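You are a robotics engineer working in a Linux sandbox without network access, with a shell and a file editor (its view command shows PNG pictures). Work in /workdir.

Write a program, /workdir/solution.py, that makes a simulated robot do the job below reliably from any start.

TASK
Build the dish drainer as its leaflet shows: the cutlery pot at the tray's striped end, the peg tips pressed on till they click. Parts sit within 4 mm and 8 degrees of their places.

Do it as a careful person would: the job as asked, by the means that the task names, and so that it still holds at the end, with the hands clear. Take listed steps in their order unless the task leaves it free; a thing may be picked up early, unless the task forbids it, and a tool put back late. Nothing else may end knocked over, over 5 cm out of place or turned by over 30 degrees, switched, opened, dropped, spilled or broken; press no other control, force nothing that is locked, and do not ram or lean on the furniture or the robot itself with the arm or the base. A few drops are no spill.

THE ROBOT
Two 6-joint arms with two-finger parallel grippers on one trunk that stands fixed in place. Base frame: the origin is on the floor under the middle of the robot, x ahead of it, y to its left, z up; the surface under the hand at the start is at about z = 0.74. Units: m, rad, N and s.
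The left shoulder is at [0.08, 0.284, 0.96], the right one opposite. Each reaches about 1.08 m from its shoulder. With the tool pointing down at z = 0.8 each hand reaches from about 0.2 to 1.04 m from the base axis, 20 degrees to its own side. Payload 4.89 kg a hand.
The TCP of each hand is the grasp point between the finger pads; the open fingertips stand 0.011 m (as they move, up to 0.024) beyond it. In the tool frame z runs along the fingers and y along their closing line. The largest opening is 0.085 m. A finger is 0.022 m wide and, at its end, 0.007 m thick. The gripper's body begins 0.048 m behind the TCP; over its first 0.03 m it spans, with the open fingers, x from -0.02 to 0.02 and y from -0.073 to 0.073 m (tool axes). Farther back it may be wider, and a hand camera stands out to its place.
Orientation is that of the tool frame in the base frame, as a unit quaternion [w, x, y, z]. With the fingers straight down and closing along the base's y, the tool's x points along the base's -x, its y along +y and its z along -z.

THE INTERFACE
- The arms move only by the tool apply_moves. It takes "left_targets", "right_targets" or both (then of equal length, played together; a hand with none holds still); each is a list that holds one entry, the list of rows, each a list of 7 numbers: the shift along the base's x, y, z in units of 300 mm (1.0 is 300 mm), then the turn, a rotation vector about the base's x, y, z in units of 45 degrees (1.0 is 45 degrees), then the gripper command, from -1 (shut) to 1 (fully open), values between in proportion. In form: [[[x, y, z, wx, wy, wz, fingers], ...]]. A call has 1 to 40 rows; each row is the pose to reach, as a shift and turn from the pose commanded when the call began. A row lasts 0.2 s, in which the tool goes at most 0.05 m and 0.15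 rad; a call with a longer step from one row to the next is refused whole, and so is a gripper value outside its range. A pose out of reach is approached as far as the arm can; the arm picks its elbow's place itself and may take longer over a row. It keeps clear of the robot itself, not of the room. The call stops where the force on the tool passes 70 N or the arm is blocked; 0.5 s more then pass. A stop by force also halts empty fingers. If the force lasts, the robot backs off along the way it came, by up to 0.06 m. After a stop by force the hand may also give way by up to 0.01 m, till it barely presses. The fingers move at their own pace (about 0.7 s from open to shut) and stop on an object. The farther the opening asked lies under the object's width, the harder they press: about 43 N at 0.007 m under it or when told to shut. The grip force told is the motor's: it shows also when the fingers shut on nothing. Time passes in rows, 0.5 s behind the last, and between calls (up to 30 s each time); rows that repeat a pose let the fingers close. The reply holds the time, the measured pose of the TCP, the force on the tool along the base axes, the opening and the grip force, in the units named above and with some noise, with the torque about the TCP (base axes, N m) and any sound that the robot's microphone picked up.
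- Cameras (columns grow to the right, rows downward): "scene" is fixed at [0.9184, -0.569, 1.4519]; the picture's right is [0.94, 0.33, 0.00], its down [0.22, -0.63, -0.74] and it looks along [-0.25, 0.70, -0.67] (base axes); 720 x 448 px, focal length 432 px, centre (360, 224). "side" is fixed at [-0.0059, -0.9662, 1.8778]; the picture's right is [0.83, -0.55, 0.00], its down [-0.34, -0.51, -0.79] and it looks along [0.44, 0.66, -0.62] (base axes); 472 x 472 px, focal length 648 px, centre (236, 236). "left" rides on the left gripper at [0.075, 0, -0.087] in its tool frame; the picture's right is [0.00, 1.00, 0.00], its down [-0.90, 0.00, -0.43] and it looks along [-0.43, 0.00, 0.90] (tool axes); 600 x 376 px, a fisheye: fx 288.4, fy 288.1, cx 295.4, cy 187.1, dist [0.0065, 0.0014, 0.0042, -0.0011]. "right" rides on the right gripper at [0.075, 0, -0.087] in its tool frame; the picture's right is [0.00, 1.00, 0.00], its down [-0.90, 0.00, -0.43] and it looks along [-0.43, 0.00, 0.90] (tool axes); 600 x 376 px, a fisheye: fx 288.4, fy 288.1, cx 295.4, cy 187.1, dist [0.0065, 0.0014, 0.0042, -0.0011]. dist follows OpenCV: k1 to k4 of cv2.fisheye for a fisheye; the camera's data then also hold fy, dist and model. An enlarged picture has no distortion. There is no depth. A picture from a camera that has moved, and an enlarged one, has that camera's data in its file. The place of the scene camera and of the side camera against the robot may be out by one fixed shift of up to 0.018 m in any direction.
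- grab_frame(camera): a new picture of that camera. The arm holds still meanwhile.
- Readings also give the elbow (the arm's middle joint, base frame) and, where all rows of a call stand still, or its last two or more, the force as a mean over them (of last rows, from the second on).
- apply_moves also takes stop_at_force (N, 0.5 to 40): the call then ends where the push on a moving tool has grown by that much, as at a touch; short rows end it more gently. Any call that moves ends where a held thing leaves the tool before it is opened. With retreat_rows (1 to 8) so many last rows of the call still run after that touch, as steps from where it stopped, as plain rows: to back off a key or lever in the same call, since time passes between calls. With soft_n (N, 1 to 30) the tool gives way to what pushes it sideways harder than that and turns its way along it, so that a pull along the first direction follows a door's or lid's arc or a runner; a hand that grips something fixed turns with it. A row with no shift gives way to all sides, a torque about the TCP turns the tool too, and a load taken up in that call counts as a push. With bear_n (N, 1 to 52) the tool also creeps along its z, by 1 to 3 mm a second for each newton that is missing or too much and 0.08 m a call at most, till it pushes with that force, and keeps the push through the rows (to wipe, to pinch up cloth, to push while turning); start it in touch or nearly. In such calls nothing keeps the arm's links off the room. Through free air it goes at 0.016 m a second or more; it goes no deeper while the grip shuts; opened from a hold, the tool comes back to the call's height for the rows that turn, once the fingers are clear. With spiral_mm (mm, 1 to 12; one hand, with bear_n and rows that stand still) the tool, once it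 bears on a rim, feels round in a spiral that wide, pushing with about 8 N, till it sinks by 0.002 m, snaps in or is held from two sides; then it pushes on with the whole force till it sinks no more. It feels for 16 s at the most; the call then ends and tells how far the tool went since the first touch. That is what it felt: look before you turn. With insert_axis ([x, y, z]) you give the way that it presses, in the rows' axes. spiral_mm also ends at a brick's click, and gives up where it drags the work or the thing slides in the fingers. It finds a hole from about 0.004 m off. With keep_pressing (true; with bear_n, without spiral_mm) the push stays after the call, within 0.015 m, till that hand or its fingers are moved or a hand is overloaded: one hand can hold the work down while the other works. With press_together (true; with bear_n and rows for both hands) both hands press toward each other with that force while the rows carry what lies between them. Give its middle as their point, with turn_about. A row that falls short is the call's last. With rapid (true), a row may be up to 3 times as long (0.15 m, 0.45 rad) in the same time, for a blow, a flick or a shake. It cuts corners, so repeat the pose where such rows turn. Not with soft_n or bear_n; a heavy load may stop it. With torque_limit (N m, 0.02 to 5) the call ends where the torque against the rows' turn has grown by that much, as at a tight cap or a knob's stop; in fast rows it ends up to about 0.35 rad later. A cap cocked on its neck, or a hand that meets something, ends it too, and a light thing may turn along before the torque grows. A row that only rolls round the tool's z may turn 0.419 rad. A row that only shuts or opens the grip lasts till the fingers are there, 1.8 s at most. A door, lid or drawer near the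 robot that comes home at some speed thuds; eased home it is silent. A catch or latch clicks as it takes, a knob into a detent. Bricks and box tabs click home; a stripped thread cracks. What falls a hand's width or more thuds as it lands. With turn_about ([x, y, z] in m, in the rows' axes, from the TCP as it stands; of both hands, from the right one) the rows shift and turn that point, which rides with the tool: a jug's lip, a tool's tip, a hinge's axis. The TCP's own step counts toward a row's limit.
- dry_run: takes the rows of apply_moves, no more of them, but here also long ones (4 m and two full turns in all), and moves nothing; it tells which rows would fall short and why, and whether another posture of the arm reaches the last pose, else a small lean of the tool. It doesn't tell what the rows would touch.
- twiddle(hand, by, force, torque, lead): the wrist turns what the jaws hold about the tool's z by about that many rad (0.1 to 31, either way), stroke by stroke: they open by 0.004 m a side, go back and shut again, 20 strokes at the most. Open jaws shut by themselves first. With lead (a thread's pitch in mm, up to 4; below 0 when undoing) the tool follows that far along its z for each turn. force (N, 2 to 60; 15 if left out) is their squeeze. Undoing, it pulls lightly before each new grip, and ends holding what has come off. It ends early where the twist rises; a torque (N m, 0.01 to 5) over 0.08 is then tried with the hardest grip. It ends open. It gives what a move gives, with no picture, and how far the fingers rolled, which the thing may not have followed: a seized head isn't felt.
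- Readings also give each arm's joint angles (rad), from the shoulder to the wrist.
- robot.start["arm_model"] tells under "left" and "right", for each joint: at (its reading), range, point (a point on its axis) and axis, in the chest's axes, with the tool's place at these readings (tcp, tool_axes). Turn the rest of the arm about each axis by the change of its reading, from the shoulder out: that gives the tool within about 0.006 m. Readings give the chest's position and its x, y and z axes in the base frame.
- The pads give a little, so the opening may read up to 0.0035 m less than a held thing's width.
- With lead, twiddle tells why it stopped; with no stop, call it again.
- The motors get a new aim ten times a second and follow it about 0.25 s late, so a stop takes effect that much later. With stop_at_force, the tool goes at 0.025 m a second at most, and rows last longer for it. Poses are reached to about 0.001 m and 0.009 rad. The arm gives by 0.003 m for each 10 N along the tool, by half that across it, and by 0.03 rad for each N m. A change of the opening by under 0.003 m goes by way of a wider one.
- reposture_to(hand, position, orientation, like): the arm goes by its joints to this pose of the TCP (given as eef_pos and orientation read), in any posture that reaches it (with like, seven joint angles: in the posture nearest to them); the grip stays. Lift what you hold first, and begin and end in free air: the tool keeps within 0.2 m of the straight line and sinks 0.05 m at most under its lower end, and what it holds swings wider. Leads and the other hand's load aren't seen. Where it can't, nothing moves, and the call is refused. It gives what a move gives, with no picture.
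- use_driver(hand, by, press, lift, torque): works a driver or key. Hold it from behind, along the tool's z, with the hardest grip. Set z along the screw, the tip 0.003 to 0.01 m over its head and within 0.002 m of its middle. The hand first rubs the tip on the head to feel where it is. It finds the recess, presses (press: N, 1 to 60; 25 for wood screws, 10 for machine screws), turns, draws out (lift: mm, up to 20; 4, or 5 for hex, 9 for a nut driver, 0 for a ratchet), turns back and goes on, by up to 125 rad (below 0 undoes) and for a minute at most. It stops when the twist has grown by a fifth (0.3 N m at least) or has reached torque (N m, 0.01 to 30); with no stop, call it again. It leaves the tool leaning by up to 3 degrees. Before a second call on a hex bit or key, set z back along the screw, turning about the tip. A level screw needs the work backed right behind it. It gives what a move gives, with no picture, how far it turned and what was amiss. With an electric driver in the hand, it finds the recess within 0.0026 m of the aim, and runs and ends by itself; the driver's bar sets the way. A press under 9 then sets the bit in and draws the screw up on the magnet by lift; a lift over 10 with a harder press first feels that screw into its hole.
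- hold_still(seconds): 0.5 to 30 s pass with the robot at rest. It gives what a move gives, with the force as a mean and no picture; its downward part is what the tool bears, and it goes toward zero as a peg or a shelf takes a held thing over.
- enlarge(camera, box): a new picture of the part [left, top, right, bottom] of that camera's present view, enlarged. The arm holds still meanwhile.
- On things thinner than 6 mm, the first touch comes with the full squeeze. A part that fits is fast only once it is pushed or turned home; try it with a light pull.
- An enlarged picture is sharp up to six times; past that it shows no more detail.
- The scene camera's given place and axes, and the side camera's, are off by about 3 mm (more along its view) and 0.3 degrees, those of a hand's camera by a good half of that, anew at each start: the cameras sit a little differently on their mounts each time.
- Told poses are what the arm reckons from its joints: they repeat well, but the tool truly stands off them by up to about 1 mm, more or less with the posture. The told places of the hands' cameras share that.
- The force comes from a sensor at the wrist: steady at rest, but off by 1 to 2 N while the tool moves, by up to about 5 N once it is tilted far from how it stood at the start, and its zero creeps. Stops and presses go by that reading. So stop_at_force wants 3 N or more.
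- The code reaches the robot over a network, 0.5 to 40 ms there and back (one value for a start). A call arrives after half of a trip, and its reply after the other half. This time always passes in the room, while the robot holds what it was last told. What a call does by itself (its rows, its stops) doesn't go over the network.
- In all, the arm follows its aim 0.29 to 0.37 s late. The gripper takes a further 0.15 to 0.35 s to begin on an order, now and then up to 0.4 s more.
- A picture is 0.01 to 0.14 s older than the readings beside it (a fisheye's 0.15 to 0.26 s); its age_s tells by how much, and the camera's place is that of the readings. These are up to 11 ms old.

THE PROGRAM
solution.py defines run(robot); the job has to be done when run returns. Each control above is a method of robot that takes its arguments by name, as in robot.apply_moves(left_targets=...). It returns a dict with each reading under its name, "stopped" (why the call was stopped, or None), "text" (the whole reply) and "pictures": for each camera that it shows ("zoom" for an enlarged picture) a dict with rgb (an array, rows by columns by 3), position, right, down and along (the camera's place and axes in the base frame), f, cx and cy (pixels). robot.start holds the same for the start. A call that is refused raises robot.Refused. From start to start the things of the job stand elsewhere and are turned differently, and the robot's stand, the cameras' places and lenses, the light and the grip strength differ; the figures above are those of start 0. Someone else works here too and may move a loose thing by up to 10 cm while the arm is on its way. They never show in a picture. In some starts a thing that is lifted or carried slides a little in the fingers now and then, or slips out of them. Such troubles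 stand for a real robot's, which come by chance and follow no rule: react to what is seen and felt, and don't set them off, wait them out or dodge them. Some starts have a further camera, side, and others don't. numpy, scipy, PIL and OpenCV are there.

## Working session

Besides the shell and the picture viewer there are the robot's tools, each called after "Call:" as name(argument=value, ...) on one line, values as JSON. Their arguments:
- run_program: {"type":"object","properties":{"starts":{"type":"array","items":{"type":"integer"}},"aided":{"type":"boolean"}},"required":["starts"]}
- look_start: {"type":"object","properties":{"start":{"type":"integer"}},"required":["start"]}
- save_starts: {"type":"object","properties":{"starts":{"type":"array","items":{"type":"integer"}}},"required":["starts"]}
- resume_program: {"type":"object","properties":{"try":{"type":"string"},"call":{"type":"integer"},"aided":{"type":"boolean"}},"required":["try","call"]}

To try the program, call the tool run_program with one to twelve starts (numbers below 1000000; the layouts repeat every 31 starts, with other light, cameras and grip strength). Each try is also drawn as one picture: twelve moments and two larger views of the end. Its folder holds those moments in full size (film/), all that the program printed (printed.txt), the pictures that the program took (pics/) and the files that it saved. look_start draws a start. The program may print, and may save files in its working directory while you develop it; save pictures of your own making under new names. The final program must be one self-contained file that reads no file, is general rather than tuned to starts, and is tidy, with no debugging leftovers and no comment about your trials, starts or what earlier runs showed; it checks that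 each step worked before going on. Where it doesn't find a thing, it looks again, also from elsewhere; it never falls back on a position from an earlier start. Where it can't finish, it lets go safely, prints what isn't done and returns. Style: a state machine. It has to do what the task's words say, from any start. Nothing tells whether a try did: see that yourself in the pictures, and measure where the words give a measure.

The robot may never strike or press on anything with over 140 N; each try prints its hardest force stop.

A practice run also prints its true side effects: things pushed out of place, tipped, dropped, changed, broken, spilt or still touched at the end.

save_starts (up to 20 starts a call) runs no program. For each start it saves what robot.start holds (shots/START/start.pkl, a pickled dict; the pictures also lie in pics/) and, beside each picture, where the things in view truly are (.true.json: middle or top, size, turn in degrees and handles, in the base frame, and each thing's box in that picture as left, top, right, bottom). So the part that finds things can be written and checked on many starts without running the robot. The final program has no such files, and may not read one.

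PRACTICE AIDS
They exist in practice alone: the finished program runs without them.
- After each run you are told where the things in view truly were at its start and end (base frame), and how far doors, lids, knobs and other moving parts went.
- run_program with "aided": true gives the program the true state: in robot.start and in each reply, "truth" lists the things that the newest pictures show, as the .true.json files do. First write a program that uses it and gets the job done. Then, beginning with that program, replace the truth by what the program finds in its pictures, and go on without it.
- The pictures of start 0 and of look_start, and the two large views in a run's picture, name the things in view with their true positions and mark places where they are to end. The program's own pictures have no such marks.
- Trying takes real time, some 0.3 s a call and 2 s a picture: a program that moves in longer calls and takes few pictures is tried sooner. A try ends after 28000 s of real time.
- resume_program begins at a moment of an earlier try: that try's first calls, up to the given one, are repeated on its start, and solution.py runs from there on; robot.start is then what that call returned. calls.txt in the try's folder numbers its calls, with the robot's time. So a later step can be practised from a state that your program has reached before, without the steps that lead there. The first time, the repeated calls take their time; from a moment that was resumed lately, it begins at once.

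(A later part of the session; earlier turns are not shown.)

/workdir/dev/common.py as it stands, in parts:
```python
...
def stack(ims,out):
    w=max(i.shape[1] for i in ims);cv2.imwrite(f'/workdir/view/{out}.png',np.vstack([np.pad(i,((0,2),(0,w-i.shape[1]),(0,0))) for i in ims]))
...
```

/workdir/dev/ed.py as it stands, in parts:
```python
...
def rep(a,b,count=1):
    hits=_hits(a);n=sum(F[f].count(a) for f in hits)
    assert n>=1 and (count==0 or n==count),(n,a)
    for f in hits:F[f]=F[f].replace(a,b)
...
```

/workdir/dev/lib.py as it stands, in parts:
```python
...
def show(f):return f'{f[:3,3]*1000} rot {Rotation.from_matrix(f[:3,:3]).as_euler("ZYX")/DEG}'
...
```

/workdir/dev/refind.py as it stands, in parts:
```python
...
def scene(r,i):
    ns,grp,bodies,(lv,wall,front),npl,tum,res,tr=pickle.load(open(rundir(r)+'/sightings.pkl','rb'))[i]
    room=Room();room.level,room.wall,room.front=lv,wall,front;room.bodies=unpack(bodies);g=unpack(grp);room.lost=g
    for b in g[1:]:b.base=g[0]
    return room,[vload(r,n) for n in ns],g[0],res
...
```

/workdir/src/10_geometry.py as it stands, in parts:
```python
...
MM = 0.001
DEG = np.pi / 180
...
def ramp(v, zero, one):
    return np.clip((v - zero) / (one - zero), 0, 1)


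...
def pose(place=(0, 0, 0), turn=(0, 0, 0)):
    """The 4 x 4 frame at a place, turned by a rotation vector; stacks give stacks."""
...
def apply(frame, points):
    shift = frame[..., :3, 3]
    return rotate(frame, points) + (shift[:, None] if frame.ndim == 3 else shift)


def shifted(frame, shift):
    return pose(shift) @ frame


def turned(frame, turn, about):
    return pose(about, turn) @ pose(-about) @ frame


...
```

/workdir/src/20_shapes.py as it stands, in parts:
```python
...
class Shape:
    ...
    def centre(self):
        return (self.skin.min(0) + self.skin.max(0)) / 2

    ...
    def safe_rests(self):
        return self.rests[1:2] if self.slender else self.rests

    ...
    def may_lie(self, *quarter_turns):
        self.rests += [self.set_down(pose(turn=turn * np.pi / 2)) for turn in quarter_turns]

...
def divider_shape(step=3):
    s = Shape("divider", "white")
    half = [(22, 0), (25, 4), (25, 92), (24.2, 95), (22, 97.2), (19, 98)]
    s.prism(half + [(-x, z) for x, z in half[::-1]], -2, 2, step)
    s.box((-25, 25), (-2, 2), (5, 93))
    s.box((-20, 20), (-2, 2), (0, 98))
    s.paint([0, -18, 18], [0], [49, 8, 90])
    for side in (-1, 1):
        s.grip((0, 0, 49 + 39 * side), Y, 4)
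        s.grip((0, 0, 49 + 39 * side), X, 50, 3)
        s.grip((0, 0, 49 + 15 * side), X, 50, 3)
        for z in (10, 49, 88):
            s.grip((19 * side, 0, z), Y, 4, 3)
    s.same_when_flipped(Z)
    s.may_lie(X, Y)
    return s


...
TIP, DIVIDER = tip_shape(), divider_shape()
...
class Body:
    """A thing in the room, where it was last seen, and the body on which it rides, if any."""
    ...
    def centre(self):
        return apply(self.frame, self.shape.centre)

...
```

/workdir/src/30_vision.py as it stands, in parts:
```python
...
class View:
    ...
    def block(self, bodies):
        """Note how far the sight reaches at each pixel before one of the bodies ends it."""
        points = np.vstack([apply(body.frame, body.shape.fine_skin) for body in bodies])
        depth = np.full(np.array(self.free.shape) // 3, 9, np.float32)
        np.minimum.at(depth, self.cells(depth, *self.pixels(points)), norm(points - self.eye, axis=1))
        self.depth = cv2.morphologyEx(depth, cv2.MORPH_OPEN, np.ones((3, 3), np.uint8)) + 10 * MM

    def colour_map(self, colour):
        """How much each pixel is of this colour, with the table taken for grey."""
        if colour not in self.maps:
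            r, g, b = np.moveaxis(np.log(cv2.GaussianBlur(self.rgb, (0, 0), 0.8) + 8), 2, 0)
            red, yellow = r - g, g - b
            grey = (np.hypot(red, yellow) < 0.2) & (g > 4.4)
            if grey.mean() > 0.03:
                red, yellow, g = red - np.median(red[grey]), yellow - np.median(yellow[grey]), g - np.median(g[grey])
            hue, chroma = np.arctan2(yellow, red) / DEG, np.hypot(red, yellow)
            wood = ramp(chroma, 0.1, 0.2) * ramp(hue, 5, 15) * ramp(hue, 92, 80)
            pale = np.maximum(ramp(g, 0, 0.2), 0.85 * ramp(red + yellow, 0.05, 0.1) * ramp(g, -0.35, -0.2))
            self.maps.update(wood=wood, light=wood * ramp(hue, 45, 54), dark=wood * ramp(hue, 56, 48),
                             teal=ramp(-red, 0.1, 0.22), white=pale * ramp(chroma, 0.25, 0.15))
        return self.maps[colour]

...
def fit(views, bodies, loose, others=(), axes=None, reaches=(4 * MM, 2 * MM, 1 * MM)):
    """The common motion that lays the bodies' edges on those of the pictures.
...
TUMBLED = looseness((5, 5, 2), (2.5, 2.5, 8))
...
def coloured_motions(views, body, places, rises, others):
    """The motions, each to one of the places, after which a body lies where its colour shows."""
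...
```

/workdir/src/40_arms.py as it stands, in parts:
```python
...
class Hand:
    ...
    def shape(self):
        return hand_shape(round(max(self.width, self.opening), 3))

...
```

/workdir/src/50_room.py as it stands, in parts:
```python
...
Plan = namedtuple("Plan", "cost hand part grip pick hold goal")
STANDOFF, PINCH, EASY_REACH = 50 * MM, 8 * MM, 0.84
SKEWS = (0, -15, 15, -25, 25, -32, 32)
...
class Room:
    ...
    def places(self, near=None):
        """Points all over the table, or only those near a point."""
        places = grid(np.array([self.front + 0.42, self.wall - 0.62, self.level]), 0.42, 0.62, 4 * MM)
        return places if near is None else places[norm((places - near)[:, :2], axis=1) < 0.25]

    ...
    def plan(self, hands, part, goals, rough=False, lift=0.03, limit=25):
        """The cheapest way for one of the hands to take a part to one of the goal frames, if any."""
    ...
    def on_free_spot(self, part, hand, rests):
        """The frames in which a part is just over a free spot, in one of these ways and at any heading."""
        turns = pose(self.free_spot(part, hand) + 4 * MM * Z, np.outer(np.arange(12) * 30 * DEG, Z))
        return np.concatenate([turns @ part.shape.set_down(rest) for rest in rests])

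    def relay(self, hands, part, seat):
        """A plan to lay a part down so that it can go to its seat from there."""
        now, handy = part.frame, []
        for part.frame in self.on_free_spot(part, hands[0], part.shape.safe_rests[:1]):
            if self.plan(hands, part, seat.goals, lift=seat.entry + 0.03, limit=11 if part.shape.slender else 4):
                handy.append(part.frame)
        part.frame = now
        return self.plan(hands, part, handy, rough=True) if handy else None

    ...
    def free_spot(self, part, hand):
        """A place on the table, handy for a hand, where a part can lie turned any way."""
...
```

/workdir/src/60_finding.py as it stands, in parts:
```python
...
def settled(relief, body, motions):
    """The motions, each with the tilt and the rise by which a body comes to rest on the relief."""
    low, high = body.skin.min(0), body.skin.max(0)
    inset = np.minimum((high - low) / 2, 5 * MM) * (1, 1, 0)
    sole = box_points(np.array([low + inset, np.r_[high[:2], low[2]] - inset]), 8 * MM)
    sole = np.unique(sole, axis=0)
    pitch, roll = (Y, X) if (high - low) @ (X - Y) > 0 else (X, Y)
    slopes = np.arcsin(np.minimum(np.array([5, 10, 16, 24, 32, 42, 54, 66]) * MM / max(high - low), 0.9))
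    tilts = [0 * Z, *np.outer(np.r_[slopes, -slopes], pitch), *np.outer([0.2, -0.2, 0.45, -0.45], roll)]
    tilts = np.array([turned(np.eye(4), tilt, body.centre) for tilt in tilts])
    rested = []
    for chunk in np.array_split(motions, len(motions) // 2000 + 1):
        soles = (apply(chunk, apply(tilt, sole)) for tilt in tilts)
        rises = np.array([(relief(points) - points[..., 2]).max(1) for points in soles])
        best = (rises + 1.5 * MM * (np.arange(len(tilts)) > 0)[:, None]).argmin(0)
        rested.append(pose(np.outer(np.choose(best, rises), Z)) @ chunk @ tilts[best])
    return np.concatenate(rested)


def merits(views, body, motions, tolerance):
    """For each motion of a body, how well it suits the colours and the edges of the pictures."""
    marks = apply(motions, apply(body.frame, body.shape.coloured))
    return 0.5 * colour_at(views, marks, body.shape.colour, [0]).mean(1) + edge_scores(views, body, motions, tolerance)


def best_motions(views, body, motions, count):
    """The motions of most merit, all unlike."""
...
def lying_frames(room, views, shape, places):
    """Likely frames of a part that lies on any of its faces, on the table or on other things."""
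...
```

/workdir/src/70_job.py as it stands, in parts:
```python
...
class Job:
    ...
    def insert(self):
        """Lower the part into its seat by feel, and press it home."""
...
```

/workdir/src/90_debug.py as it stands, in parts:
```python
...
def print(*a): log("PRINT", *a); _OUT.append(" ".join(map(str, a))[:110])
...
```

```bash
cd /workdir; head -c 29000 src/70_job.py
```

```text
# ------------------------------------------------------------------------------------- the job

PARKING = np.array([0.42, 0.28, 1.36])
ELSEWHERE = np.array([(0, 0, 0), (-0.5, -1, 0), (0.5, 1, 0), (-1, 0.5, 0), (1, -0.5, 0)])
NEAR_LOOKOUTS = np.array([(-0.04, -0.08, 0.22), (0.08, 0, 0.22), (-0.04, 0.08, 0.22)])
WIDE_LOOKOUTS = np.array([(0.07, 0, 0.22), (-0.04, -0.1, 0.22), (0.16, -0.1, 0.22), (0.16, 0.1, 0.22),
                          (-0.04, 0.1, 0.22)])
PATIENCE = 20


class Seat:
    """Where a part belongs, and from how high above that it is guided.

    A mate names the seat of a support, a point of that support, and the part's point that meets it.
    The releases are the heights from which the part slides home by itself.
    """

    def __init__(self, shape, entry, *mates, after=(), releases=(0,)):
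        self.shape, self.entry, self.part = shape, entry * MM, None
        self.supports = [seat for seat, _, _ in mates]
        self.theirs, self.own = (np.array([mate[i] for mate in mates]) * MM for i in (1, 2))
        self.before = self.supports + list(after)
        self.releases = np.array(releases) * MM
        self.tries = self.misses = 0

    @property
    def points(self):
        return np.array([apply(seat.part.frame if seat.part else seat.frame, point)
                         for seat, point in zip(self.supports, self.theirs)])

    @property
    def frame(self):
        points = self.points
        theirs, own = points[-1] - points[0], self.own[-1] - self.own[0]
        turn = np.arctan2(theirs[1], theirs[0]) - np.arctan2(own[1], own[0])
        return pose(points.mean(0), turn * Z) @ pose(-self.own.mean(0))

    @property
    def goals(self):
        return shifted(self.frame, np.outer(self.releases, Z))

    def holds(self, part):
        """Whether a part sits here, well within what the job allows."""
        frame, axes = self.frame, [2] if self.shape.round else [0, 2]
        off = part.centre - apply(frame, self.shape.centre)
        turn = min(max(angle(frame[:3, i], (part.frame @ flip)[:3, i]) for i in axes) for flip in self.shape.flips)
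        return norm(off[:2]) < 2.5 * MM and abs(off[2]) < 3 * MM and turn < 5 * DEG


def leaflet_steps(tray):
    """The seats of all parts, in the leaflet's order."""
    base, sides = Seat(TRAY, 0), (-1, 1)
    base.part = tray
    bearers = [Seat(BEARER, 10, *((base, (BEARER_AT * end, 75 * side, TRAY_FLOOR), (75 * side, 0, 0))
                                  for side in sides)) for end in sides]
    rails = [Seat(RAIL, 16, *((bearer, (RAIL_AT * side, 0, 28), (BEARER_AT * end, 0, 16))
                              for end, bearer in zip(sides, bearers))) for side in sides]
    long_pegs, short_pegs = ([Seat(peg, HOLE_DEPTH, (rail, (x, 0, RAIL_HEIGHT), (0, 0, HOLE_DEPTH)))
                              for x in holes for rail in rails]
                             for peg, holes in ((LONG_PEG, [LONG_HOLE]), (SHORT_PEG, SHORT_HOLES)))
    proud = 125 - HOLE_DEPTH
    pot = Seat(POT, proud, *((peg, (0, 0, 125), (POT_HOLE, RAIL_AT * side, proud))
                             for side, peg in zip(sides, long_pegs)))
    tips = [Seat(TIP, TIP_DEPTH, (peg, (0, 0, 125), (0, 0, TIP_DEPTH)), after=[pot]) for peg in long_pegs]
    divider = Seat(DIVIDER, 85 - POT_FLOOR, *((pot, (25 * side, 0, 85), (25 * side, 0, 85 - POT_FLOOR))
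                                              for side in sides), releases=(0, 12, 24))
    return [*bearers, *rails, *long_pegs, pot, *tips, divider, *short_pegs]


class Job:
    """The state machine: each state is a method that returns the next state, or None at the end.

    get_ready > survey > choose > approach > grasp > carry > insert > check > choose ... > inspect
    > withdraw > report is the plain way. A state whose check fails raises a Setback, which leads
    to recover, or to withdraw once a seat has had too many tries.
    """

    def __init__(self, robot):
        self.robot, self.room = robot, Room()
        self.left, self.right = Hand(robot, "left", 1), Hand(robot, "right", -1)
        self.tray, block = Body(TRAY, np.eye(4)), Body(BLOCK, np.eye(4))
        self.room.lost = [self.tray, block, *(Body(shape, socket, block) for shape, socket in SOCKETS),
                          *(Body(shape, np.eye(4)) for shape in (POT, RAIL, RAIL, BEARER, BEARER, TIP, TIP))]
        self.seats = leaflet_steps(self.tray)
        self.hand, self.seat = self.left, self.seats[0]
        self.part = self.plan = self.errand = self.origin = self.release = None
        self.sighted = []
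        self.setbacks = self.searches = 0

    def run(self):
        state = self.get_ready
        while state:
            try:
                state = state()
            except (Setback, self.robot.Refused) as trouble:
                print("Setback in %s: %s." % (state.__name__, trouble))
                self.setbacks += 1
                self.seat.tries += 1
                state = (self.recover if self.seat.tries < PATIENCE else
                         self.withdraw if self.seat.tries < PATIENCE + 4 else self.report)

    # ---- moving and looking

    @property
    def elsewhere(self):
        """A level direction that changes with each setback, so that no look is just repeated."""
        return ELSEWHERE[self.setbacks % len(ELSEWHERE)]

    @property
    def empty_seats(self):
        return [seat for seat in self.seats if not seat.part or seat.part in self.room.lost]

    @property
    def ready_seats(self):
        empty = self.empty_seats
        return [seat for seat in empty if seat.tries < PATIENCE and not any(other in empty for other in seat.before)]

    @property
    def top_seats(self):
        """The filled seats on whose parts nothing is built yet."""
        filled = [seat for seat in self.seats if seat.part]
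        return [seat for seat in filled if not any(seat in other.supports for other in filled)]

    @property
    def spare_parts(self):
        """The parts that could fill the present seat: first one that is in it, or was last handled."""
        parts = [part for part in self.room.all(self.seat.shape) if part.base is not self.tray]
        return sorted(parts, key=lambda part: (not self.seat.holds(part), part is not self.part,
                                               norm(part.centre[:2] - (0.3, 0))))

    @property
    def missing(self):
        return next(body for body in self.room.lost if not body.base)

    def hands_for(self, shape):
        return (self.left, self.right) if shape in (TRAY, BEARER, RAIL) else (self.right, self.left)

    def use(self, hand):
        """Make this the working hand, with the other one parked."""
        if self.hand is not hand:
            self.park()
        self.hand = hand

    def park(self):
        self.travel(downward(PARKING * (1, self.hand.side, 1)))

    def travel(self, goal):
        self.hand.follow(*self.room.route(self.hand, goal))

    def look_over_table(self):
        """Views of the whole table, each half of it by its own hand."""
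        views = []
        for hand in (self.right, self.left):
            self.use(hand)
            hand.opening = WIDE_OPEN
            for x, pitch in ((0.35, 0), (0.58, 0), (0.8, 15 * DEG)):
                place = np.maximum((x, 0.26, self.room.level + 0.34) + 0.1 * self.elsewhere, 0.35 * X)
                self.travel(downward(place * (1, hand.side, 1), pitch))
                views.append(hand.view())
        return views

    def look_round(self, point, body=None):
        """Views of a place from all sides, or enlarged ones of a body that may be there."""
        if not self.hand.load:
            self.use(self.left if point[1] > 0.3 else self.right if point[1] < -0.1 else self.hand)
        hand, views = self.hand, []
        marks = apply(body.frame, body.shape.coloured) if body else np.zeros((0, 3))
        for offset in (NEAR_LOOKOUTS if body else WIDE_LOOKOUTS) + 0.03 * self.elsewhere:
            self.travel(self.room.lookout(hand, point, offset, marks))
            if hand.opening < WIDE_OPEN and not hand.load:
                hand.open_to(WIDE_OPEN)
            views.append(hand.view(body and body.skin))
        return views

    def lose(self, body):
        """Give a body up for lost, and break off the present step."""
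        self.room.lose(body)
        raise Setback("the %s is not where it should be" % body.shape.name)

    def locate(self, bodies, points):
        """Look at bodies, closely round the points, and bring their frames up to date."""
        room, views = self.room, [self.hand.view(), self.hand.view(points)]
        base = bodies[0].base or bodies[0]
        steady = [base] + [rider for rider in room.group(base)[1:] if not rider.shape.round and rider is not self.part]
        for group in [steady] + [[body] for body in bodies if body is not base]:
            found = track(room, views, group, room.leeway(group[0]), group[0].frame if group[0].base else None)
            if found:
                room.move(group[0], found.motion)
            elif group[0] in (base, self.part) or gone(room, views, group[0]):
                self.lose(group[0])
        if base.shape is DIVIDER:
            tell_ends(room, views[1:], base)
        if not self.hand.load:
            self.review(views[:1], [body for body in room.bodies if body is not base and not body.base])

    def refresh(self, views):
        """Follow the tray and the peg block, as far as they show, in case they have been nudged."""
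        room = self.room
        for body in room.all(TRAY) + room.all(BLOCK):
            found = track(room, views, [body] + [rider for rider in room.group(body) if rider.shape is RAIL], ON_TABLE)
            if found and found.share > 0.8 and found.seen > 200:
                room.move(body, found.motion)

    def review(self, views, bodies):
        """Make sure that none of these things has gone from its place."""
        for body in bodies:
            if body.shape is not LEAFLET and gone(self.room, views, body):
                self.lose(body)

    def locate_load(self):
        """See how the part sits in the fingers, where it may have slid or swung. Tell whether it shows."""
        room, hand, part = self.room, self.hand, self.part
        pads, views = hand.tool @ pose(0.015 * Z), [hand.view(part.skin)]
        found = track(room, views, [part], IN_HAND, pads)
        if not found:
            turns = [*np.outer(span(90 * DEG, 5 * DEG), Y), *np.outer(span(30 * DEG, 6 * DEG), X)]
            starts = [pads @ pose(slide * Z, turn) @ inv(pads) for slide in (-7 * MM, 0, 7 * MM, 14 * MM) for turn in turns]
            views.append(hand.view())
            found = best_fit(views, [part], starts, SWUNG, room.bodies, axes=pads, reaches=FAR_TO_NEAR)
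            if not beyond_doubt(views, [part], found.motion, room.bodies):
                return False
        room.move(part, found.motion)
        hand.carries(part)
        return True

    def take_hold(self):
        hand, plan = self.hand, self.plan
        self.part.tried_picks.append(plan.pick)
        hand.follow(plan.pick @ pose(-0.03 * Z))
        if not hand.feel_to(plan.pick, 8) and hand.height_over(plan.pick) > 3 * MM:
            raise Setback("the fingers met something at the %s" % self.part.shape.name)
        hand.open_to(0)
        allowed = 4 * MM + 0.5 * plan.grip.width * (self.errand == self.set_aside)
        if hand.width < 0.8 * MM or abs(hand.width - plan.grip.width) > allowed:
            raise Setback("the fingers did not get the %s" % self.part.shape.name)

    def put_down(self, goal):
        """Set the load down gently on the table, in this frame if its hold allows, and let go of it."""
        room, hand, part = self.room, self.hand, self.part
        self.travel(shifted(goal, 0.03 * Z) @ inv(hand.hold))
        if self.locate_load() and not room.can_place(hand, goal, 0.03):
            goal = room.unloading(hand)
        self.travel(shifted(goal, 0.02 * Z) @ inv(hand.hold))
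        hand.feel_to(shifted(goal, -0.012 * Z) @ inv(hand.hold), 4, step=2 * MM)
        hand.let_go(5 if abs(hand.tool[2, 1]) > 0.6 else FINGER_ROOM)
        part.frame = part.shape.fallen(goal)
        room.lower_to_table(part)

    def errands(self):
        """What could be done next, the best first: each a plan, if there is one, and its state."""
        room, seat = self.room, self.seat
        hands, lift = self.hands_for(seat.shape), seat.entry + 0.03
        easy = 12 if seat.shape.slender else 4 if seat.shape is TIP else 9
        if seat.shape in (BEARER, LONG_PEG) and seat.tries < 5:
            places = [(self.hands_for(empty.shape)[0], empty.frame[:3, 3]) for empty in self.empty_seats]
            shift = room.tray_shift(room.group(self.tray), places)
            if shift is not None:
                yield room.plan(self.hands_for(TRAY), self.tray, [shifted(self.tray.frame, shift)]), self.draw_tray
        for _, parts in itertools.groupby(self.spare_parts, lambda part: room.leeway(part) is TUMBLED):
            parts = list(parts)
            for part in parts:
                yield room.plan(hands, part, seat.goals, lift=lift, limit=easy), self.carry
            for part in parts:
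                if seat.tries % 3:
                    yield room.drag(hands[0], part), self.drag_out
                yield room.relay(hands, part, seat), self.set_aside
                yield room.plan(hands, part, seat.goals, lift=lift), self.carry
                yield room.turn_over(hands, part), self.set_aside

    # ---- states

    def get_ready(self):
        """Raise both hands, and learn how their cameras sit on them."""
        for self.hand in (self.left, self.right):
            for offset in ELSEWHERE:
                self.travel(downward((PARKING + 0.08 * offset) * (1, self.hand.side, 1)))
                if self.hand.calibrate():
                    break
        return self.survey

    def survey(self):
        """Find the table's bounds and all things of the kit."""
        room, views = self.room, self.look_over_table()
        if room.front is None and not find_surroundings(room, views):
            raise Setback("the table's edges do not show")
        for body in [body for body in room.lost if not body.base]:
            frames = standing_frames(room, views, body.shape, room.places())
            for frame in sightings(room, views, body, frames, ON_TABLE)[:1]:
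                room.regain(body, frame)
        if room.lost:
            raise Setback("the %s does not show" % self.missing.shape.name)
        room.level = np.median([body.frame[2, 3] for body in room.bodies if not body.base])
        return self.choose

    def choose(self):
        """Decide how to fill the leaflet's next seat. Only a part that stays out of reach is put off."""
        if not self.ready_seats:
            return self.withdraw if self.empty_seats else self.inspect
        seat = self.seat = self.ready_seats[0]
        seat.tries += 1
        for plan, errand in self.errands():
            if plan:
                self.plan, self.part, self.errand, self.origin = plan, plan.part, errand, None
                return self.approach
        seat.tries += 1
        if seat.tries > PATIENCE / 3:
            self.seats.sort(key=lambda other: other is seat)
        self.room.lose(self.spare_parts[0])
        raise Setback("no hand can get at the %s" % seat.shape.name)

    def approach(self):
        """Bring the open hand over the part, and see exactly where that lies."""
        plan, part, before = self.plan, self.part, self.part.frame
        self.use(plan.hand)
        self.hand.opening = plan.grip.opening
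        self.travel(plan.pick @ pose(-STANDOFF * Z))
        self.locate([part], part.skin)
        self.plan = plan._replace(pick=part.frame @ inv(before) @ plan.pick)
        if norm((self.plan.pick - plan.pick)[:3, 3]) > 8 * MM or norm(turn_between(before, part.frame)) > 6 * DEG:
            return self.choose
        if self.errand in (self.draw_tray, self.drag_out):
            return self.errand
        return self.check if self.seat.holds(part) else self.grasp

    def draw_tray(self):
        """Slide the tray by its rim to where both hands reach all of it."""
        hand, tray = self.hand, self.tray
        self.take_hold()
        start = hand.tool
        hand.feel_to(shifted(start, (self.plan.goal - tray.frame)[:3, 3] * (1, 1, 0)), 15, step=0.02)
        self.room.move(tray, pose((hand.tool - start)[:3, 3] * (1, 1, 0)))
        hand.let_go()
        self.locate([tray], tray.skin)
        return self.choose

    def drag_out(self):
        """Slide a flat part into the open, with a light press of the shut fingers."""
        hand, plan, part = self.hand, self.plan, self.part
        part.tried_picks.append(plan.pick)
        hand.follow(plan.pick @ pose(-0.02 * Z))
        hand.feel_to(plan.pick @ pose(0.01 * Z), 4, step=1.5 * MM)
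        start, shift = hand.tool, (plan.goal - part.frame)[:3, 3] * (1, 1, 0)
        hand.play(in_steps([start, start, start, shifted(start, shift)], 8 * MM), bear_n=5, insert_axis=[0, 0, -1])
        self.room.move(part, pose((hand.tool - start)[:3, 3]))
        hand.follow(hand.tool @ pose(-STANDOFF * Z), step=0.02)
        hand.open_to(0.04)
        self.locate([part], part.skin)
        return self.choose

    def grasp(self):
        """Grip the part and lift it."""
        hand, part = self.hand, self.part
        self.take_hold()
        self.origin, part.frame = part.frame, hand.tool @ self.plan.hold
        part.base, hand.clicked = None, False
        hand.carries(part)
        hand.follow(shifted(hand.tool, 0.03 * Z), step=8 * MM)
        return self.errand

    def set_aside(self):
        """Lay the part down where it can be gripped better."""
        self.put_down(self.plan.goal)
        self.locate([self.part], self.part.skin)
        return self.choose

    def carry(self):
        """Take the part over its seat, and look closely at both."""
        room, hand, seat = self.room, self.hand, self.seat
        marks = np.vstack([seat.points + way * 8 * MM for way in (X, Y, -X, -Y)])
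        above = shifted(seat.frame, (seat.entry + 0.02) * Z + 0.03 * self.elsewhere)
        self.travel(room.viewpoint(hand, above @ inv(hand.hold), marks))
        if not self.locate_load():
            if abs(hand.width - hand.held_width) > 1.5 * MM:
                return self.unload
            raise Setback("the %s does not show in the hand" % seat.shape.name)
        self.locate(list(dict.fromkeys(support.part for support in seat.supports)),
                    np.vstack([seat.points + way * 0.04 for way in (X, Y, -X, -Y, -Z)]))
        for self.release in seat.releases:
            if room.can_place(hand, shifted(seat.frame, self.release * Z), seat.entry - self.release + 0.02):
                return self.insert
        return self.unload

    def insert(self):
        """Lower the part into its seat by feel, and press it home."""
        hand, seat = self.hand, self.seat
        aim = 1.1 * MM * ELSEWHERE[max(0, seat.misses - 1) % len(ELSEWHERE)]
        mouth, home = (shifted(seat.frame, aim + height * Z) @ inv(hand.hold) for height in (seat.entry, self.release))
        hand.follow(shifted(mouth, 0.02 * Z), step=0.02)
        if hand.feel_to(shifted(mouth, 4 * MM * Z), 7) and not hand.feel_to(shifted(mouth, -6 * MM * Z), 7, 1.5 * MM):
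            hand.press_down(10)
        if hand.height_over(mouth) < -4 * MM:
            hand.feel_to(shifted(home, -1 * MM * Z), 10, step=2 * MM if seat.entry < 0.03 else 4.5 * MM)
            if not self.release:
                hand.press_down(12 if seat.shape is TIP else 9)
        high = hand.height_over(home)
        if not (-5 * MM < high < min(seat.entry / 2, 7 * MM) or hand.clicked):
            seat.misses += 1
            hand.follow(shifted(mouth, 0.02 * Z), step=8 * MM)
            raise Setback("the %s stopped %+.0f mm from its seat" % (seat.shape.name, high / MM))
        hand.let_go()
        return self.check

    def check(self):
        """See that the part sits where it belongs."""
        seat, part = self.seat, self.part
        part.frame, part.base = seat.frame, self.tray
        self.locate([part], part.skin)
        if seat.shape is TIP and not self.hand.clicked:
            return self.press_tip
        if not seat.holds(part):
            raise Setback("the %s sits askew" % part.shape.name)
        seat.part, self.setbacks = part, 0
        return self.choose

    def press_tip(self):
        """Press harder on a tip that has not clicked, with the ends of the shut fingers."""
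        hand = self.hand
        touch = downward(apply(self.part.frame, TIP.size[2] * Z) + fingertip(0) * Z)
        hand.open_to(0)
        self.travel(shifted(touch, 0.01 * Z))
        hand.feel_to(shifted(touch, -6 * MM * Z), 5, step=1.5 * MM)
        hand.press_down(35)
        hand.follow(shifted(touch, 0.035 * Z), step=0.02)
        hand.open_to(self.plan.grip.opening)
        if not hand.clicked:
            print("A tip was pressed on hard, but no click was heard.")
        hand.clicked = True
        return self.check

    def inspect(self):
        """Look over the whole drainer once more."""
        self.review(self.look_round(self.tray.centre), [seat.part for seat in self.top_seats])
        return self.withdraw

    def recover(self):
        """After a setback, see what the hand still holds, and get it clear if it is empty."""
        hand = self.hand
        if not self.plan:
            return self.get_ready if self.room.front is None else self.survey
        if hand.dropped:
            self.room.lose(hand.load)
            self.room.lower_to_table(hand.load)
        if self.part.base is self.tray and not any(seat.part is self.part for seat in self.seats):
            self.part.base = None
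        if hand.dropped or not hand.load:
            hand.let_go()
        return self.resume

    def resume(self):
        """Decide where to take up the job again."""
        if not self.hand.load:
            return self.search if self.room.lost else self.choose
        if self.searches or self.setbacks % 7 == 0 or not (self.room.lost or self.seat in self.ready_seats):
            return self.unload
        return self.search if self.room.lost else self.errand

    def unload(self):
        """Put down a part that cannot go to its seat for now, or not as it is held."""
        self.put_down(self.room.unloading(self.hand))
        self.locate([self.part], self.part.skin)
        return self.resume

    def search(self):
        """Look for a missing thing: round where it was and all over the table, by turns."""
        room, body = self.room, self.missing
        self.searches += 1
        if self.searches % 2:
            views, places = self.look_round(body.centre), room.places(body.centre)
            self.refresh(views)
        else:
            views, places = self.look_over_table(), room.places()
        for view in views:
            view.block(room.bodies)
        guesses = [body.frame]
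        if body is self.part and self.origin is not None:
            guesses += [*shifted(self.seat.frame, np.outer([0, 0.5, 1], self.seat.entry * Z)), self.origin]
        guesses = [frame for frame in guesses if not gone(room, views, Body(body.shape, frame))]
        if len(body.shape.rests) > 1:
            frames = lying_frames(room, views, body.shape, places) + propped_frames(room, views, body.shape, places)
            seen = sightings(room, views, body, frames, TUMBLED)
        else:
            seen = sightings(room, views, body, standing_frames(room, views, body.shape, places), ON_TABLE)
        self.sighted = seen[:1] + guesses + seen[1:12]
        return self.confirm

    def confirm(self):
        """Look closely at the likeliest sighting of the missing thing."""
        room, body = self.room, self.missing
        if not self.sighted:
            raise Setback("the %s does not show" % body.shape.name)
        first = Body(body.shape, self.sighted[0])
        alike = [norm(apply(frame, body.shape.centre) - first.centre) < 0.03 for frame in self.sighted]
        starts = [frame @ inv(body.frame) for frame, same in zip(self.sighted, alike) if same]
        self.sighted = [frame for frame, same in zip(self.sighted, alike) if not same]
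        views, group = self.look_round(first.centre, first), room.group(body)
        found = best_fit(views, group, starts, room.leeway(first), room.bodies, reaches=FAR_TO_NEAR)
        starts = [motion @ found.motion for motion in look_alikes(body.moved(found.motion))]
        found = best_fit(views, group, starts, room.leeway(first), room.bodies, reaches=FAR_TO_NEAR[1:])
        if not beyond_doubt(views, group, found.motion, room.bodies):
            return self.confirm
        room.regain(body, found.motion @ body.frame)
        if body.shape is DIVIDER:
            tell_ends(room, views, body)
        self.searches = 0
        for seat in self.seats:
            if seat.part is body:
                stays = seat.holds(body) or seat not in self.top_seats
                seat.part, body.base = (body, self.tray) if stays else (None, None)
        return self.resume

    def withdraw(self):
        """Put down what is held, and take the hands clear."""
        hand = self.hand
        if hand.load and not hand.dropped:
            self.put_down(self.room.unloading(hand))
        if not hand.opening:
            hand.let_go()
        self.park()
        return self.report

    def report(self):
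        """Say what is not done, if anything."""
        undone = [seat.shape.name for seat in self.empty_seats]
        print("Not done, still to be fitted: %s." % ", ".join(undone) if undone else "The drainer is built.")


def run(robot):
    Job(robot).run()
```

```bash
cd /workdir; tail -c +29001 src/70_job.py; cat dev/bench.py dev/replan.py dev/refind.py dev/ed.py
```

```text
# bench.py part(0/1) shapes : replay recorded searches; rank of the true sighting before -> now
import sys,time,re as _re;sys.path.insert(0,'/workdir/dev')
from refind import *
manual={'015_start2':(610,-39,798),'015_start4':(501,-27,753),'015_start10':(776,26,765),'015_start24':(569,-27,837),'015_start21':(575,4,897),'013_start6':(757,-240,767)}
cases=[]
for d in sorted(glob.glob('/workdir/runs/01[2-9]_start*')):
    r=d.split('/')[-1];L=open(d+'/log.txt').read().split('\n');pend=[]
    for i,l in enumerate(L):
        m=_re.match(r' +find#(\d+) v(\d+) (\w+)',l)
        if m and int(m[2])>12:pend.append((int(m[1]),m[3]))
        m=_re.match(r' +confirm#(\d+)',l)
        if m and L[i+1].startswith('RESUME') and pend and not(r=='013_start6' and pend[0][1]=='divider'):cases.append((r,*pend[0],int(m[1])));pend=[]
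    if pend and r in manual:cases+=[(r,*p,None) for p in pend[:3:2]]
cases=[c for c in cases if c[2] in sys.argv[2].split(',') and (len(sys.argv)<4 or _re.search(sys.argv[3],'%s:%d'%c[:2]))]
for r,k,name,c in cases[int(sys.argv[1])::2]:
    room,views,body,res=scene(r,k);t=time.time()
    if c is None:true=np.array(manual[r])*MM
    else:q=tracks(r)[c];true=unpack(q[1])[0].moved(q[5][0]).centre
    pl=room.places(body.centre) if len(views)!=6 else room.places()
    for v in views:v.block(room.bodies)
    S=sightings(room,views,body,lying_frames(room,views,body.shape,pl)+propped_frames(room,views,body.shape,pl),TUMBLED)
    rank=lambda S:next((i for i,f in enumerate(S) if norm(apply(f,body.shape.centre)-true)<0.012),'-')
    print('%s:%d %s %s>%s %.0fs;'%(r.replace('_start','/'),k,name[:3],rank(res),rank(S),time.time()-t),end=' ',flush=True)
# replan.py RUN:trackidx ... : plan from a recorded moment (the tracked body is the loose part)
import sys,time;sys.path.insert(0,'/workdir/dev')
from lib import *
from sim import *
for a in sys.argv[1:]:
    r,i=a.split(':');t=tracks(r)[int(i)];s=int(rundir(r).split('start')[-1])%31
    j=Job(Fake(pickle.load(open(f'shots/{s}/start.pkl','rb'))));R=j.room;R.lost=[]
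    R.level,R.wall,R.front=pickle.load(open(rundir(r)+'/sightings.pkl','rb'))[-1][3]
    R.bodies=unpack(t[2]);p=unpack(t[1])[0].moved(t[5][0])
    tr=R.all(TRAY)[0];j.tray.frame=tr.frame;R.bodies[R.bodies.index(tr)]=j.tray
    for seat in j.seats:
        for b in R.all(seat.shape):
            if norm(b.centre-apply(seat.frame,seat.shape.centre))<0.008:seat.part=b;b.base=j.tray
    R.bodies.append(p);j.part=p;j.seat=j.ready_seats[0];j.seat.tries=0
    for h in(j.left,j.right):h.tool=downward(PARKING*(1,h.side,1))
    if p.shape is DIVIDER:tell_ends(R,[vload(r,t[0][-1])],p)
    t0=time.time();o=[]
    for it in range(5):
        try:j.choose()
        except Setback:o.append('NOPLAN');break
        q=j.plan;o.append('%s c%.0f tilt%.0f %s'%(j.errand.__name__,q.cost,angle(q.pick[:3,2],-Z)/DEG,((q.goal-p.frame)[:2,3]*1000).round()))
        if j.errand==j.carry:break
        p.frame=p.shape.fallen(q.goal);R.lower_to_table(p)
    print(a,*o,'%.0fs'%(time.time()-t0),flush=True)
# refind.py RUN:idx ... : replay a search with the propped finder
import sys,time;sys.path.insert(0,'/workdir/dev')
from lib import *
def scene(r,i):
    ns,grp,bodies,(lv,wall,front),npl,tum,res,tr=pickle.load(open(rundir(r)+'/sightings.pkl','rb'))[i]
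    room=Room();room.level,room.wall,room.front=lv,wall,front;room.bodies=unpack(bodies);g=unpack(grp);room.lost=g
    for b in g[1:]:b.base=g[0]
    return room,[vload(r,n) for n in ns],g[0],res
if __name__=='__main__':
  ims=[]
  for a in sys.argv[1:]:
    r,i=a.split(':');room,views,body,res=scene(r,int(i));t=time.time()
    pl=room.places(body.centre) if len(views)==3 else room.places()
    S=sightings(room,views,body,propped_frames(room,views,body.shape,pl),TUMBLED)
    print(a,body.shape.name,len(S),'%.0fs'%(time.time()-t),*['%s %.2f'%((Body(body.shape,f).centre*1000).round(),fit(views,[Body(body.shape,f)],TUMBLED,room.bodies,reaches=(2*MM,)).share) for f in S[:3]],flush=True)
    ims.append(overlay(views[1],[Body(body.shape,f) for f in S[:1]],room.bodies,1))
  stack([row(ims[i:i+3]) for i in range(0,len(ims),3)],'a')
# transactional edit helpers: nothing is written unless the whole script passes
import glob,atexit,sys
F={f:open(f).read() for f in sorted(glob.glob('/workdir/src/*.py'))};_bad=[]
_h=sys.excepthook
def _hook(*a):_bad.append(1);print('EDIT FAILED (nothing written):',str(a[1])[:300])
sys.excepthook=_hook
atexit.register(lambda:_bad or [open(f,'w').write(t) for f,t in F.items()])
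def _hits(a):
    h=[f for f in F if a in F[f]];m=[f for f in h if 'debug' not in f];return m or h
def rep(a,b,count=1):
    hits=_hits(a);n=sum(F[f].count(a) for f in hits)
    assert n>=1 and (count==0 or n==count),(n,a)
    for f in hits:F[f]=F[f].replace(a,b)
def between(a,z,b):
    hits=_hits(a);assert len(hits)==1,(hits,a)
    t=F[hits[0]];assert t.count(a)==1,a;i=t.index(a);assert not z or z in t[i+len(a):],('end',z);j=t.index(z,i+len(a)) if z else len(t);F[hits[0]]=t[:i]+b+t[j:]
```

```bash
cd /workdir/dev; python - <<'E'
from ed import *
rep('''        for part.frame in self.on_free_spot(part, hands[0], part.shape.safe_rests[:1]):
            if self.plan(hands, part, seat.goals, lift=seat.entry + 0.03, limit=11 if part.shape.slender else 4):
                handy.append(part.frame)
''','''        for goal in self.on_free_spot(part, hands[0], part.shape.safe_rests[:1]):
            part.frame = shifted(goal, -HOVER * Z)
            if self.plan(hands, part, seat.goals, lift=seat.entry + 0.03, limit=11 if part.shape.slender else 4):
                handy.append(goal)
''')
rep('''pose(self.free_spot(part, hand) + 4 * MM * Z,''','''pose(self.free_spot(part, hand) + HOVER * Z,''')
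rep('''STANDOFF, PINCH, EASY_REACH = 50 * MM, 8 * MM, 0.84''','''STANDOFF, PINCH, HOVER, EASY_REACH = 50 * MM, 8 * MM, 4 * MM, 0.84''')
rep('''    s.may_lie(X, Y)
    return s''','''    s.may_lie(X, Y)
    s.brinks = [pose(turn=roll * DEG * X) @ pose(turn=spin * DEG * Y) for roll in (-50, 50) for spin in (0, 90, 180, 270)]
    return s''')
rep('''0.85 * ramp(red + yellow, 0.05, 0.1)''','''0.85 * ramp(red + yellow, 0.035, 0.075)''')
E
cd /workdir; sed -i 's/^FORCE = .*/FORCE = {}/' src/90_debug.py; ./build.sh; export OMP_NUM_THREADS=1; (python dev/replan.py 015_start5:90 015_start20:80 &  cd dev; python bench.py 0 divider 'start10:|start24:'; python bench.py 1 divider 'start10:|start24:'; wait); grep -n "confirm#\|find#" runs/015_start2/log.txt | tail -12; cat dev/lib.py
```

```text
2075 solution.py
015_start5:90 drag_out c0 tilt15 [ 0. 20.] set_aside c5 tilt10 [-302. -177.] carry c11 tilt45 [101. 209.] 11s
012/10:9 div 0>0 29s; 015/10:11 div ->- 28s; 015/24:10 div ->- 26s; 015_start20:80 drag_out c0 tilt0 [  0. -40.] set_aside c24 tilt45 [-271.  -47.] set_aside c3 tilt0 [ 24. -76.] carry c10 tilt38 [ 58. 218.] 98s
012/10:10 div 0>0 26s; 015/10:13 div ->- 25s; 015/24:12 div ->- 26s; 446:   confirm#74 v142 tip starts 1 share 0.59 n104 [ 553.7 -100.9  747.8] r[-21.1 -85.9 -69.7]
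464:   find#13 v148 tip 30 [ 549.4 -323.9  740.1] r[107.4  12.9  -4.4] 8.5s
470:   confirm#75 v151 tip starts 5 share 0.51 n51 [ 550.6 -322.2  739.4] r[102.1  11.1  -5.7]
475:   confirm#76 v154 tip starts 1 share 0.00 n0 [569.9  -8.6 740. ] r[-0.4 -0.1  0.1]
480:   confirm#77 v157 tip starts 1 share 0.36 n118 [560.6   4.8 873.5] r[-0.1  2.2  3.3]
485:   confirm#78 v160 tip starts 1 share 0.00 n0 [569.9  -8.6 740. ] r[-0.4 -0.1  0.1]
490:   confirm#79 v163 tip starts 1 share 0.24 n112 [664.3  13.1 786.7] r[-12.2  -1.1  61.9]
495:   confirm#80 v166 tip starts 1 share 0.22 n99 [662.5 -75.1 785.7] r[  5.9  -0.2 -64.8]
500:   confirm#81 v169 tip starts 3 share 0.34 n314 [ 598.9 -100.4  798.7] r[ 178.7   -3.3 -108.8]
505:   confirm#82 v172 tip starts 1 share 0.27 n49 [621.9 -80.  748.5] r[  3.1  -0.1 -64.5]
510:   confirm#83 v175 tip starts 1 share 0.50 n67 [565.5 -75.4 786.2] r[  0.2  -0.2 -65.6]
526:   find#14 v178 tip 5 [ 604.4 -102.   755.8] r[91.1 87.8  4.6] 3.2s
import glob,sys
sys.path.insert(0,'/workdir/dev')
from common import load,truth,stack,row,ortho,ticks,plane
import pickle,json
for _f in sorted(glob.glob('/workdir/src/[0-8]*.py')):exec(compile(open(_f).read(),_f,'exec'))
np.set_printoptions(precision=2,suppress=True,linewidth=170)
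def overlay(view,bodies,others=(),scale=1):
    im=cv2.resize(view.lens['rgb'][:,:,::-1],None,fx=scale,fy=scale,interpolation=cv2.INTER_CUBIC if scale>=1 else cv2.INTER_AREA).copy()
    if not bodies:return im
    p,a,c=visible_edges(view,bodies,others)
    if not len(p):return im
    o,s=nearby_edges(view,p,a,c,1*MM);ok=((abs(o)<0.25*MM+view.pixel_size(p)[:,None])&(s>0.4)).any(1)
    for u,v,k in zip(*view.pixels(p),ok):cv2.circle(im,(int(((u+.5)*scale-.5)*16),int(((v+.5)*scale-.5)*16)),14,(255,0,0) if k else (0,0,255),-1,cv2.LINE_AA,4)
    return im
def resid(view,body,others=(),reach=1.5*MM):
    p,a,c=visible_edges(view,[body],others);o,s=nearby_edges(view,p,a,c,reach)
    b=(s*np.exp(-0.5*(o/(reach*.6))**2)).argmax(1);r=np.arange(len(p))
    return apply(inv(body.frame),p),rotate(inv(body.frame),c),o[r,b],s[r,b]
def true_bodies(things):
    out=[]
    for t in things:
        f=pose((*t['centre'][:2],t['foot_top_z'][0]),t['yaw']*DEG*Z);n=t['name']
        S={'enamel drainer tray':TRAY,'notched bearer':BEARER,'drilled rail':RAIL,'cutlery pot':POT,'peg tip':TIP,'short peg':SHORT_PEG,'long peg':LONG_PEG,'pot divider':DIVIDER}.get(n)
        if S is None:continue
        if S is BEARER:f=f@pose(turn=np.pi/2*Z)
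        if S is POT:f=f@pose((0.0165,0,0))
        if S is DIVIDER:out.append(Body(BLOCK,pose((t['centre'][0]-0.105,t['centre'][1],0.74))))
        out.append(Body(S,f))
    return out
def show(f):return f'{f[:3,3]*1000} rot {Rotation.from_matrix(f[:3,:3]).as_euler("ZYX")/DEG}'
SH={s.name:s for s in(TRAY,BEARER,RAIL,POT,TIP,DIVIDER,SHORT_PEG,LONG_PEG,BLOCK,LEAFLET)}
def rundir(r):return glob.glob(f'/workdir/runs/{r}')[0] if 'start' in r else sorted(glob.glob(f'/workdir/runs/*_start{r}'))[-1]
def vload(r,n):
    p,f,c=pickle.load(open(f'{rundir(r)}/v{n:03d}.pkl','rb'));p['rgb']=cv2.imdecode(p['rgb'],1);return View(p,f,c)
def unpack(l):return [Body(SH[n],f) for n,f in l]
def tracks(r):return pickle.load(open(rundir(r)+'/tracks.pkl','rb'))
def face(v,frame,o,ex,ey,hx,hy,res):
    xs=np.arange(-hx,hx+res/2,res);ys=np.arange(hy,-hy-res/2,-res);A,B=np.meshgrid(xs,ys)
    P=apply(frame,((np.array(o)+A.reshape(-1,1)*ex+B.reshape(-1,1)*ey)*MM));u,w=v.pixels(P)
    return ticks(cv2.remap(v.lens['rgb'],np.float32(u).reshape(A.shape),np.float32(w).reshape(A.shape),cv2.INTER_CUBIC)[:,:,::-1].copy(),hx*MM,hy*MM,res*MM,0.002,5)
def tracked(r,i):
    t=tracks(r)[i];return vload(r,t[0][-1]),unpack(t[1])[0].moved(t[5][0])
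```

```bash
cd /workdir/dev; export OMP_NUM_THREADS=1; cat > /tmp/a.py <<'E'
import sys;sys.path.insert(0,'/workdir/dev')
from refind import *
room,views,body,res=scene('015_start10',11)
for v in views:v.block(room.bodies)
pl=room.places(body.centre)
print(body.centre,len(views))
fr=lying_frames(room,views,body.shape,pl)
true=np.array([776,26,765])*MM
d=[norm(apply(f,DIVIDER.centre)-true) for f in fr]
print(len(fr),np.argsort(d)[:4],np.sort(d)[:4]*1000)
for i in np.argsort(d)[:4]:print(show(fr[i]))
stack([row([v.lens['rgb'][:,:,::-1] for v in views]),row([np.uint8(np.dstack([v.colour_map('white')*255]*3)) for v in views])],'a')
E
python /tmp/a.py
```

```text
[ 0.71 -0.09  0.79] 3
72 [65 68 64 63] [ 3.23 76.16 76.26 76.68]
[780.71  72.77 762.46] rot [-5.51 64.22 90.  ]
[704.71 -24.77 769.53] rot [95.51 90.    0.  ]
[704.71  80.77 767.04] rot [-5.51 64.22 90.  ]
[704.71  64.77 767.04] rot [-5.51 64.22 90.  ]<sys>:0: UserWarning: Gimbal lock detected. Setting third angle to zero since it is not possible to uniquely determine all angles.
```

View /workdir/view/a.png

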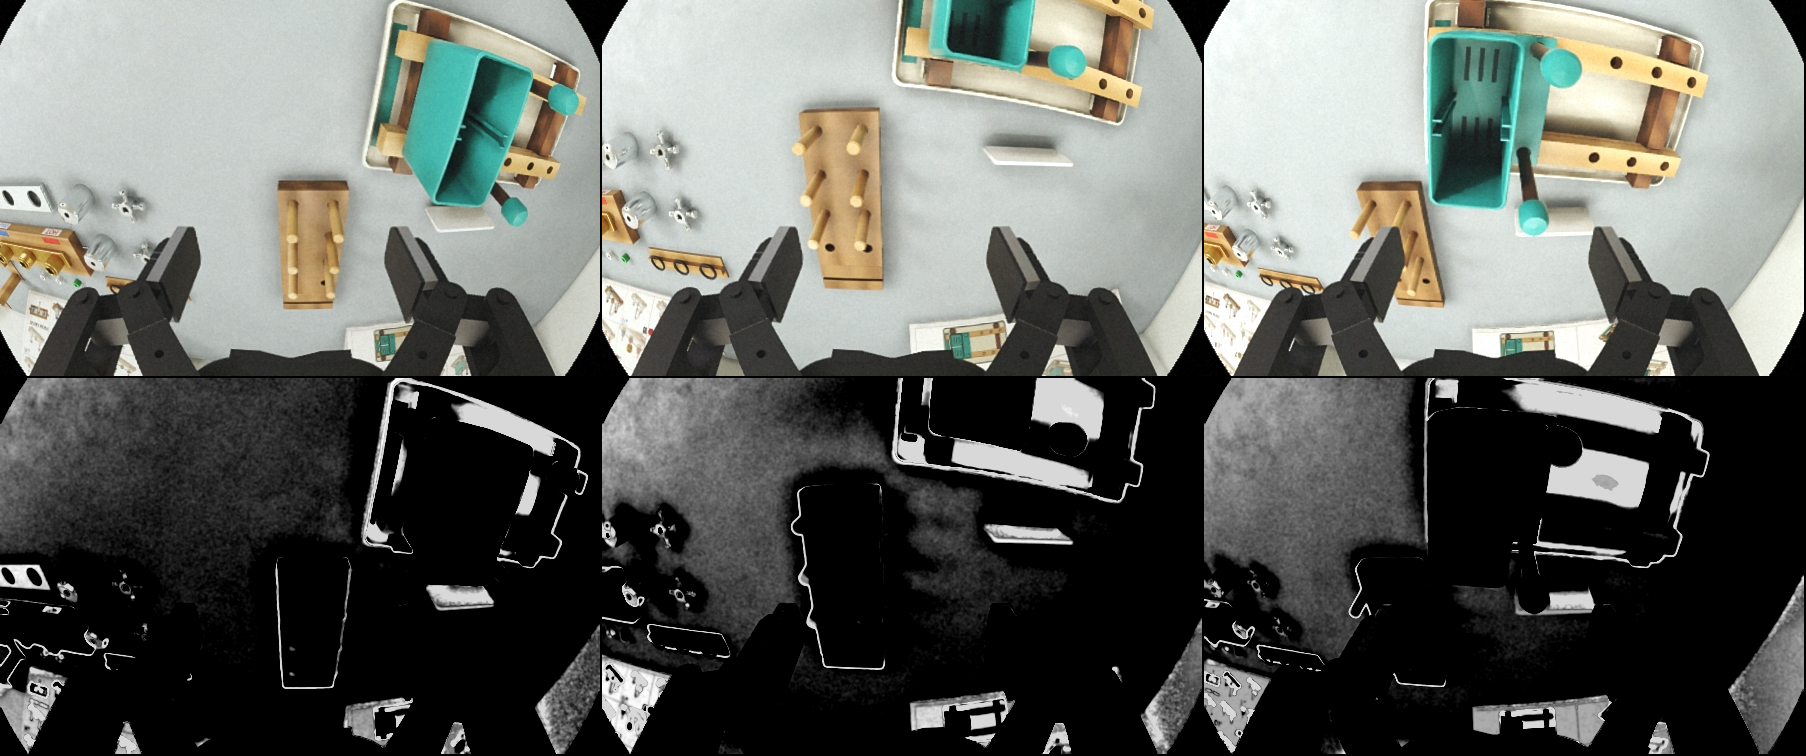

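```bash
cd /workdir/dev; export OMP_NUM_THREADS=1; python - <<'E'
from ed import *
rep('''turned(np.eye(4), tilt, body.centre) for tilt in tilts''','''turned(np.eye(4), tilt, sole.mean(0)) for tilt in tilts''')
E
(timeout 570 python bench.py 0 divider,tip '015' > /tmp/b0 & timeout 570 python bench.py 1 divider,tip '015' >/tmp/b1; wait); cat /tmp/b0 /tmp/b1
```

```text
015/1:9 tip 0>0 23s; 015/1:11 div 0>0 32s; 015/10:11 div ->- 26s; 015/15:9 tip 3>1 17s; 015/15:11 tip ->- 18s; 015/15:13 div ->- 24s; 015/17:10 div 0>0 21s; 015/2:9 tip 0>0 25s; 015/2:12 tip 4>- 25s; 015/20:10 tip 0>0 21s; 015/20:12 div 0>0 24s; 015/20:14 div 0>0 29s; 015/21:11 tip ->- 18s; 015/22:11 div 0>0 22s; 015/22:13 div 0>0 24s; 015/24:10 div ->- 23s; 015/26:9 tip 0>0 21s; 015/4:9 tip 2>0 23s; 015/5:10 tip 1>1 19s; 015/5:12 tip 0>0 21s; 015/5:14 div 0>0 23s; 015/1:10 div 0>0 33s; 015/10:10 tip 0>0 19s; 015/10:13 div ->- 25s; 015/15:10 tip 7>3 22s; 015/15:12 div 0>0 28s; 015/17:9 tip 7>4 19s; 015/17:11 div 0>0 20s; 015/2:10 tip ->0 26s; 015/20:9 tip 0>0 25s; 015/20:11 tip 1>1 22s; 015/20:13 div 0>0 28s; 015/21:9 tip ->- 19s; 015/22:10 tip 0>0 20s; 015/22:12 div 0>0 20s; 015/24:9 tip 0>0 22s; 015/24:12 div ->- 25s; 015/26:10 tip 0>0 23s; 015/4:11 tip 7>2 21s; 015/5:11 tip 0>0 18s; 015/5:13 div 0>0 31s; 
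```

```bash
cd /workdir/dev; export OMP_NUM_THREADS=1; cat > /tmp/a.py <<'E'
import sys,warnings;warnings.simplefilter('ignore');sys.path.insert(0,'/workdir/dev')
from refind import *
room,views,body,res=scene('015_start10',11)
for v in views:v.block(room.bodies)
pl=room.places(body.centre)
true=np.array([776,26,765])*MM
relief=room.relief()
b=Body(DIVIDER,DIVIDER.rests[2])
m=coloured_motions(views,b,pl,np.arange(0,0.06,0.012),room.bodies);print(len(m))
m=settled(relief,b,m)
c=apply(m,b.centre[None])[:,0];d=norm(c-true,axis=1);s=merits(views,b,m,3.2*MM)
near=d<0.012;print(near.sum(),np.sort(s[near])[::-1][:5])
ch=best_motions(views,b,m,60);print([((apply(x,b.centre)*1000).round().astype(int).tolist(),round(float(merits(views,b,x[None],3.2*MM)[0]),2)) for x in ch[::4]])
i=np.where(near)[0][s[near].argmax()];f=m[i]@b.frame;print(show(f))
r=fit(views,[Body(DIVIDER,f)],TUMBLED,room.bodies,reaches=(6*MM,3*MM,2*MM));print(r.share,r.seen,merits(views,b,(r.motion@m[i])[None],3.2*MM))
E
python /tmp/a.py
```

```text
6970
65 [0.75 0.74 0.73 0.73 0.72]
[([556, 36, 770], 1.08), ([688, 0, 770], 1.04), ([560, 48, 770], 0.96), ([548, 40, 770], 0.86), ([536, 24, 770], 0.94), ([691, -15, 790], 0.89), ([544, 65, 774], 0.88), ([551, 18, 780], 0.72), ([692, 8, 770], 0.8), ([544, 20, 770], 0.9), ([812, -224, 787], 0.84), ([544, 20, 770], 0.88), ([536, 41, 775], 0.92), ([560, 50, 780], 0.88), ([560, 64, 770], 0.82)]
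[780.71  72.77 764.95] rot [-95.51  90.     0.  ]
0.9525232814872245 385 [0.87]
```

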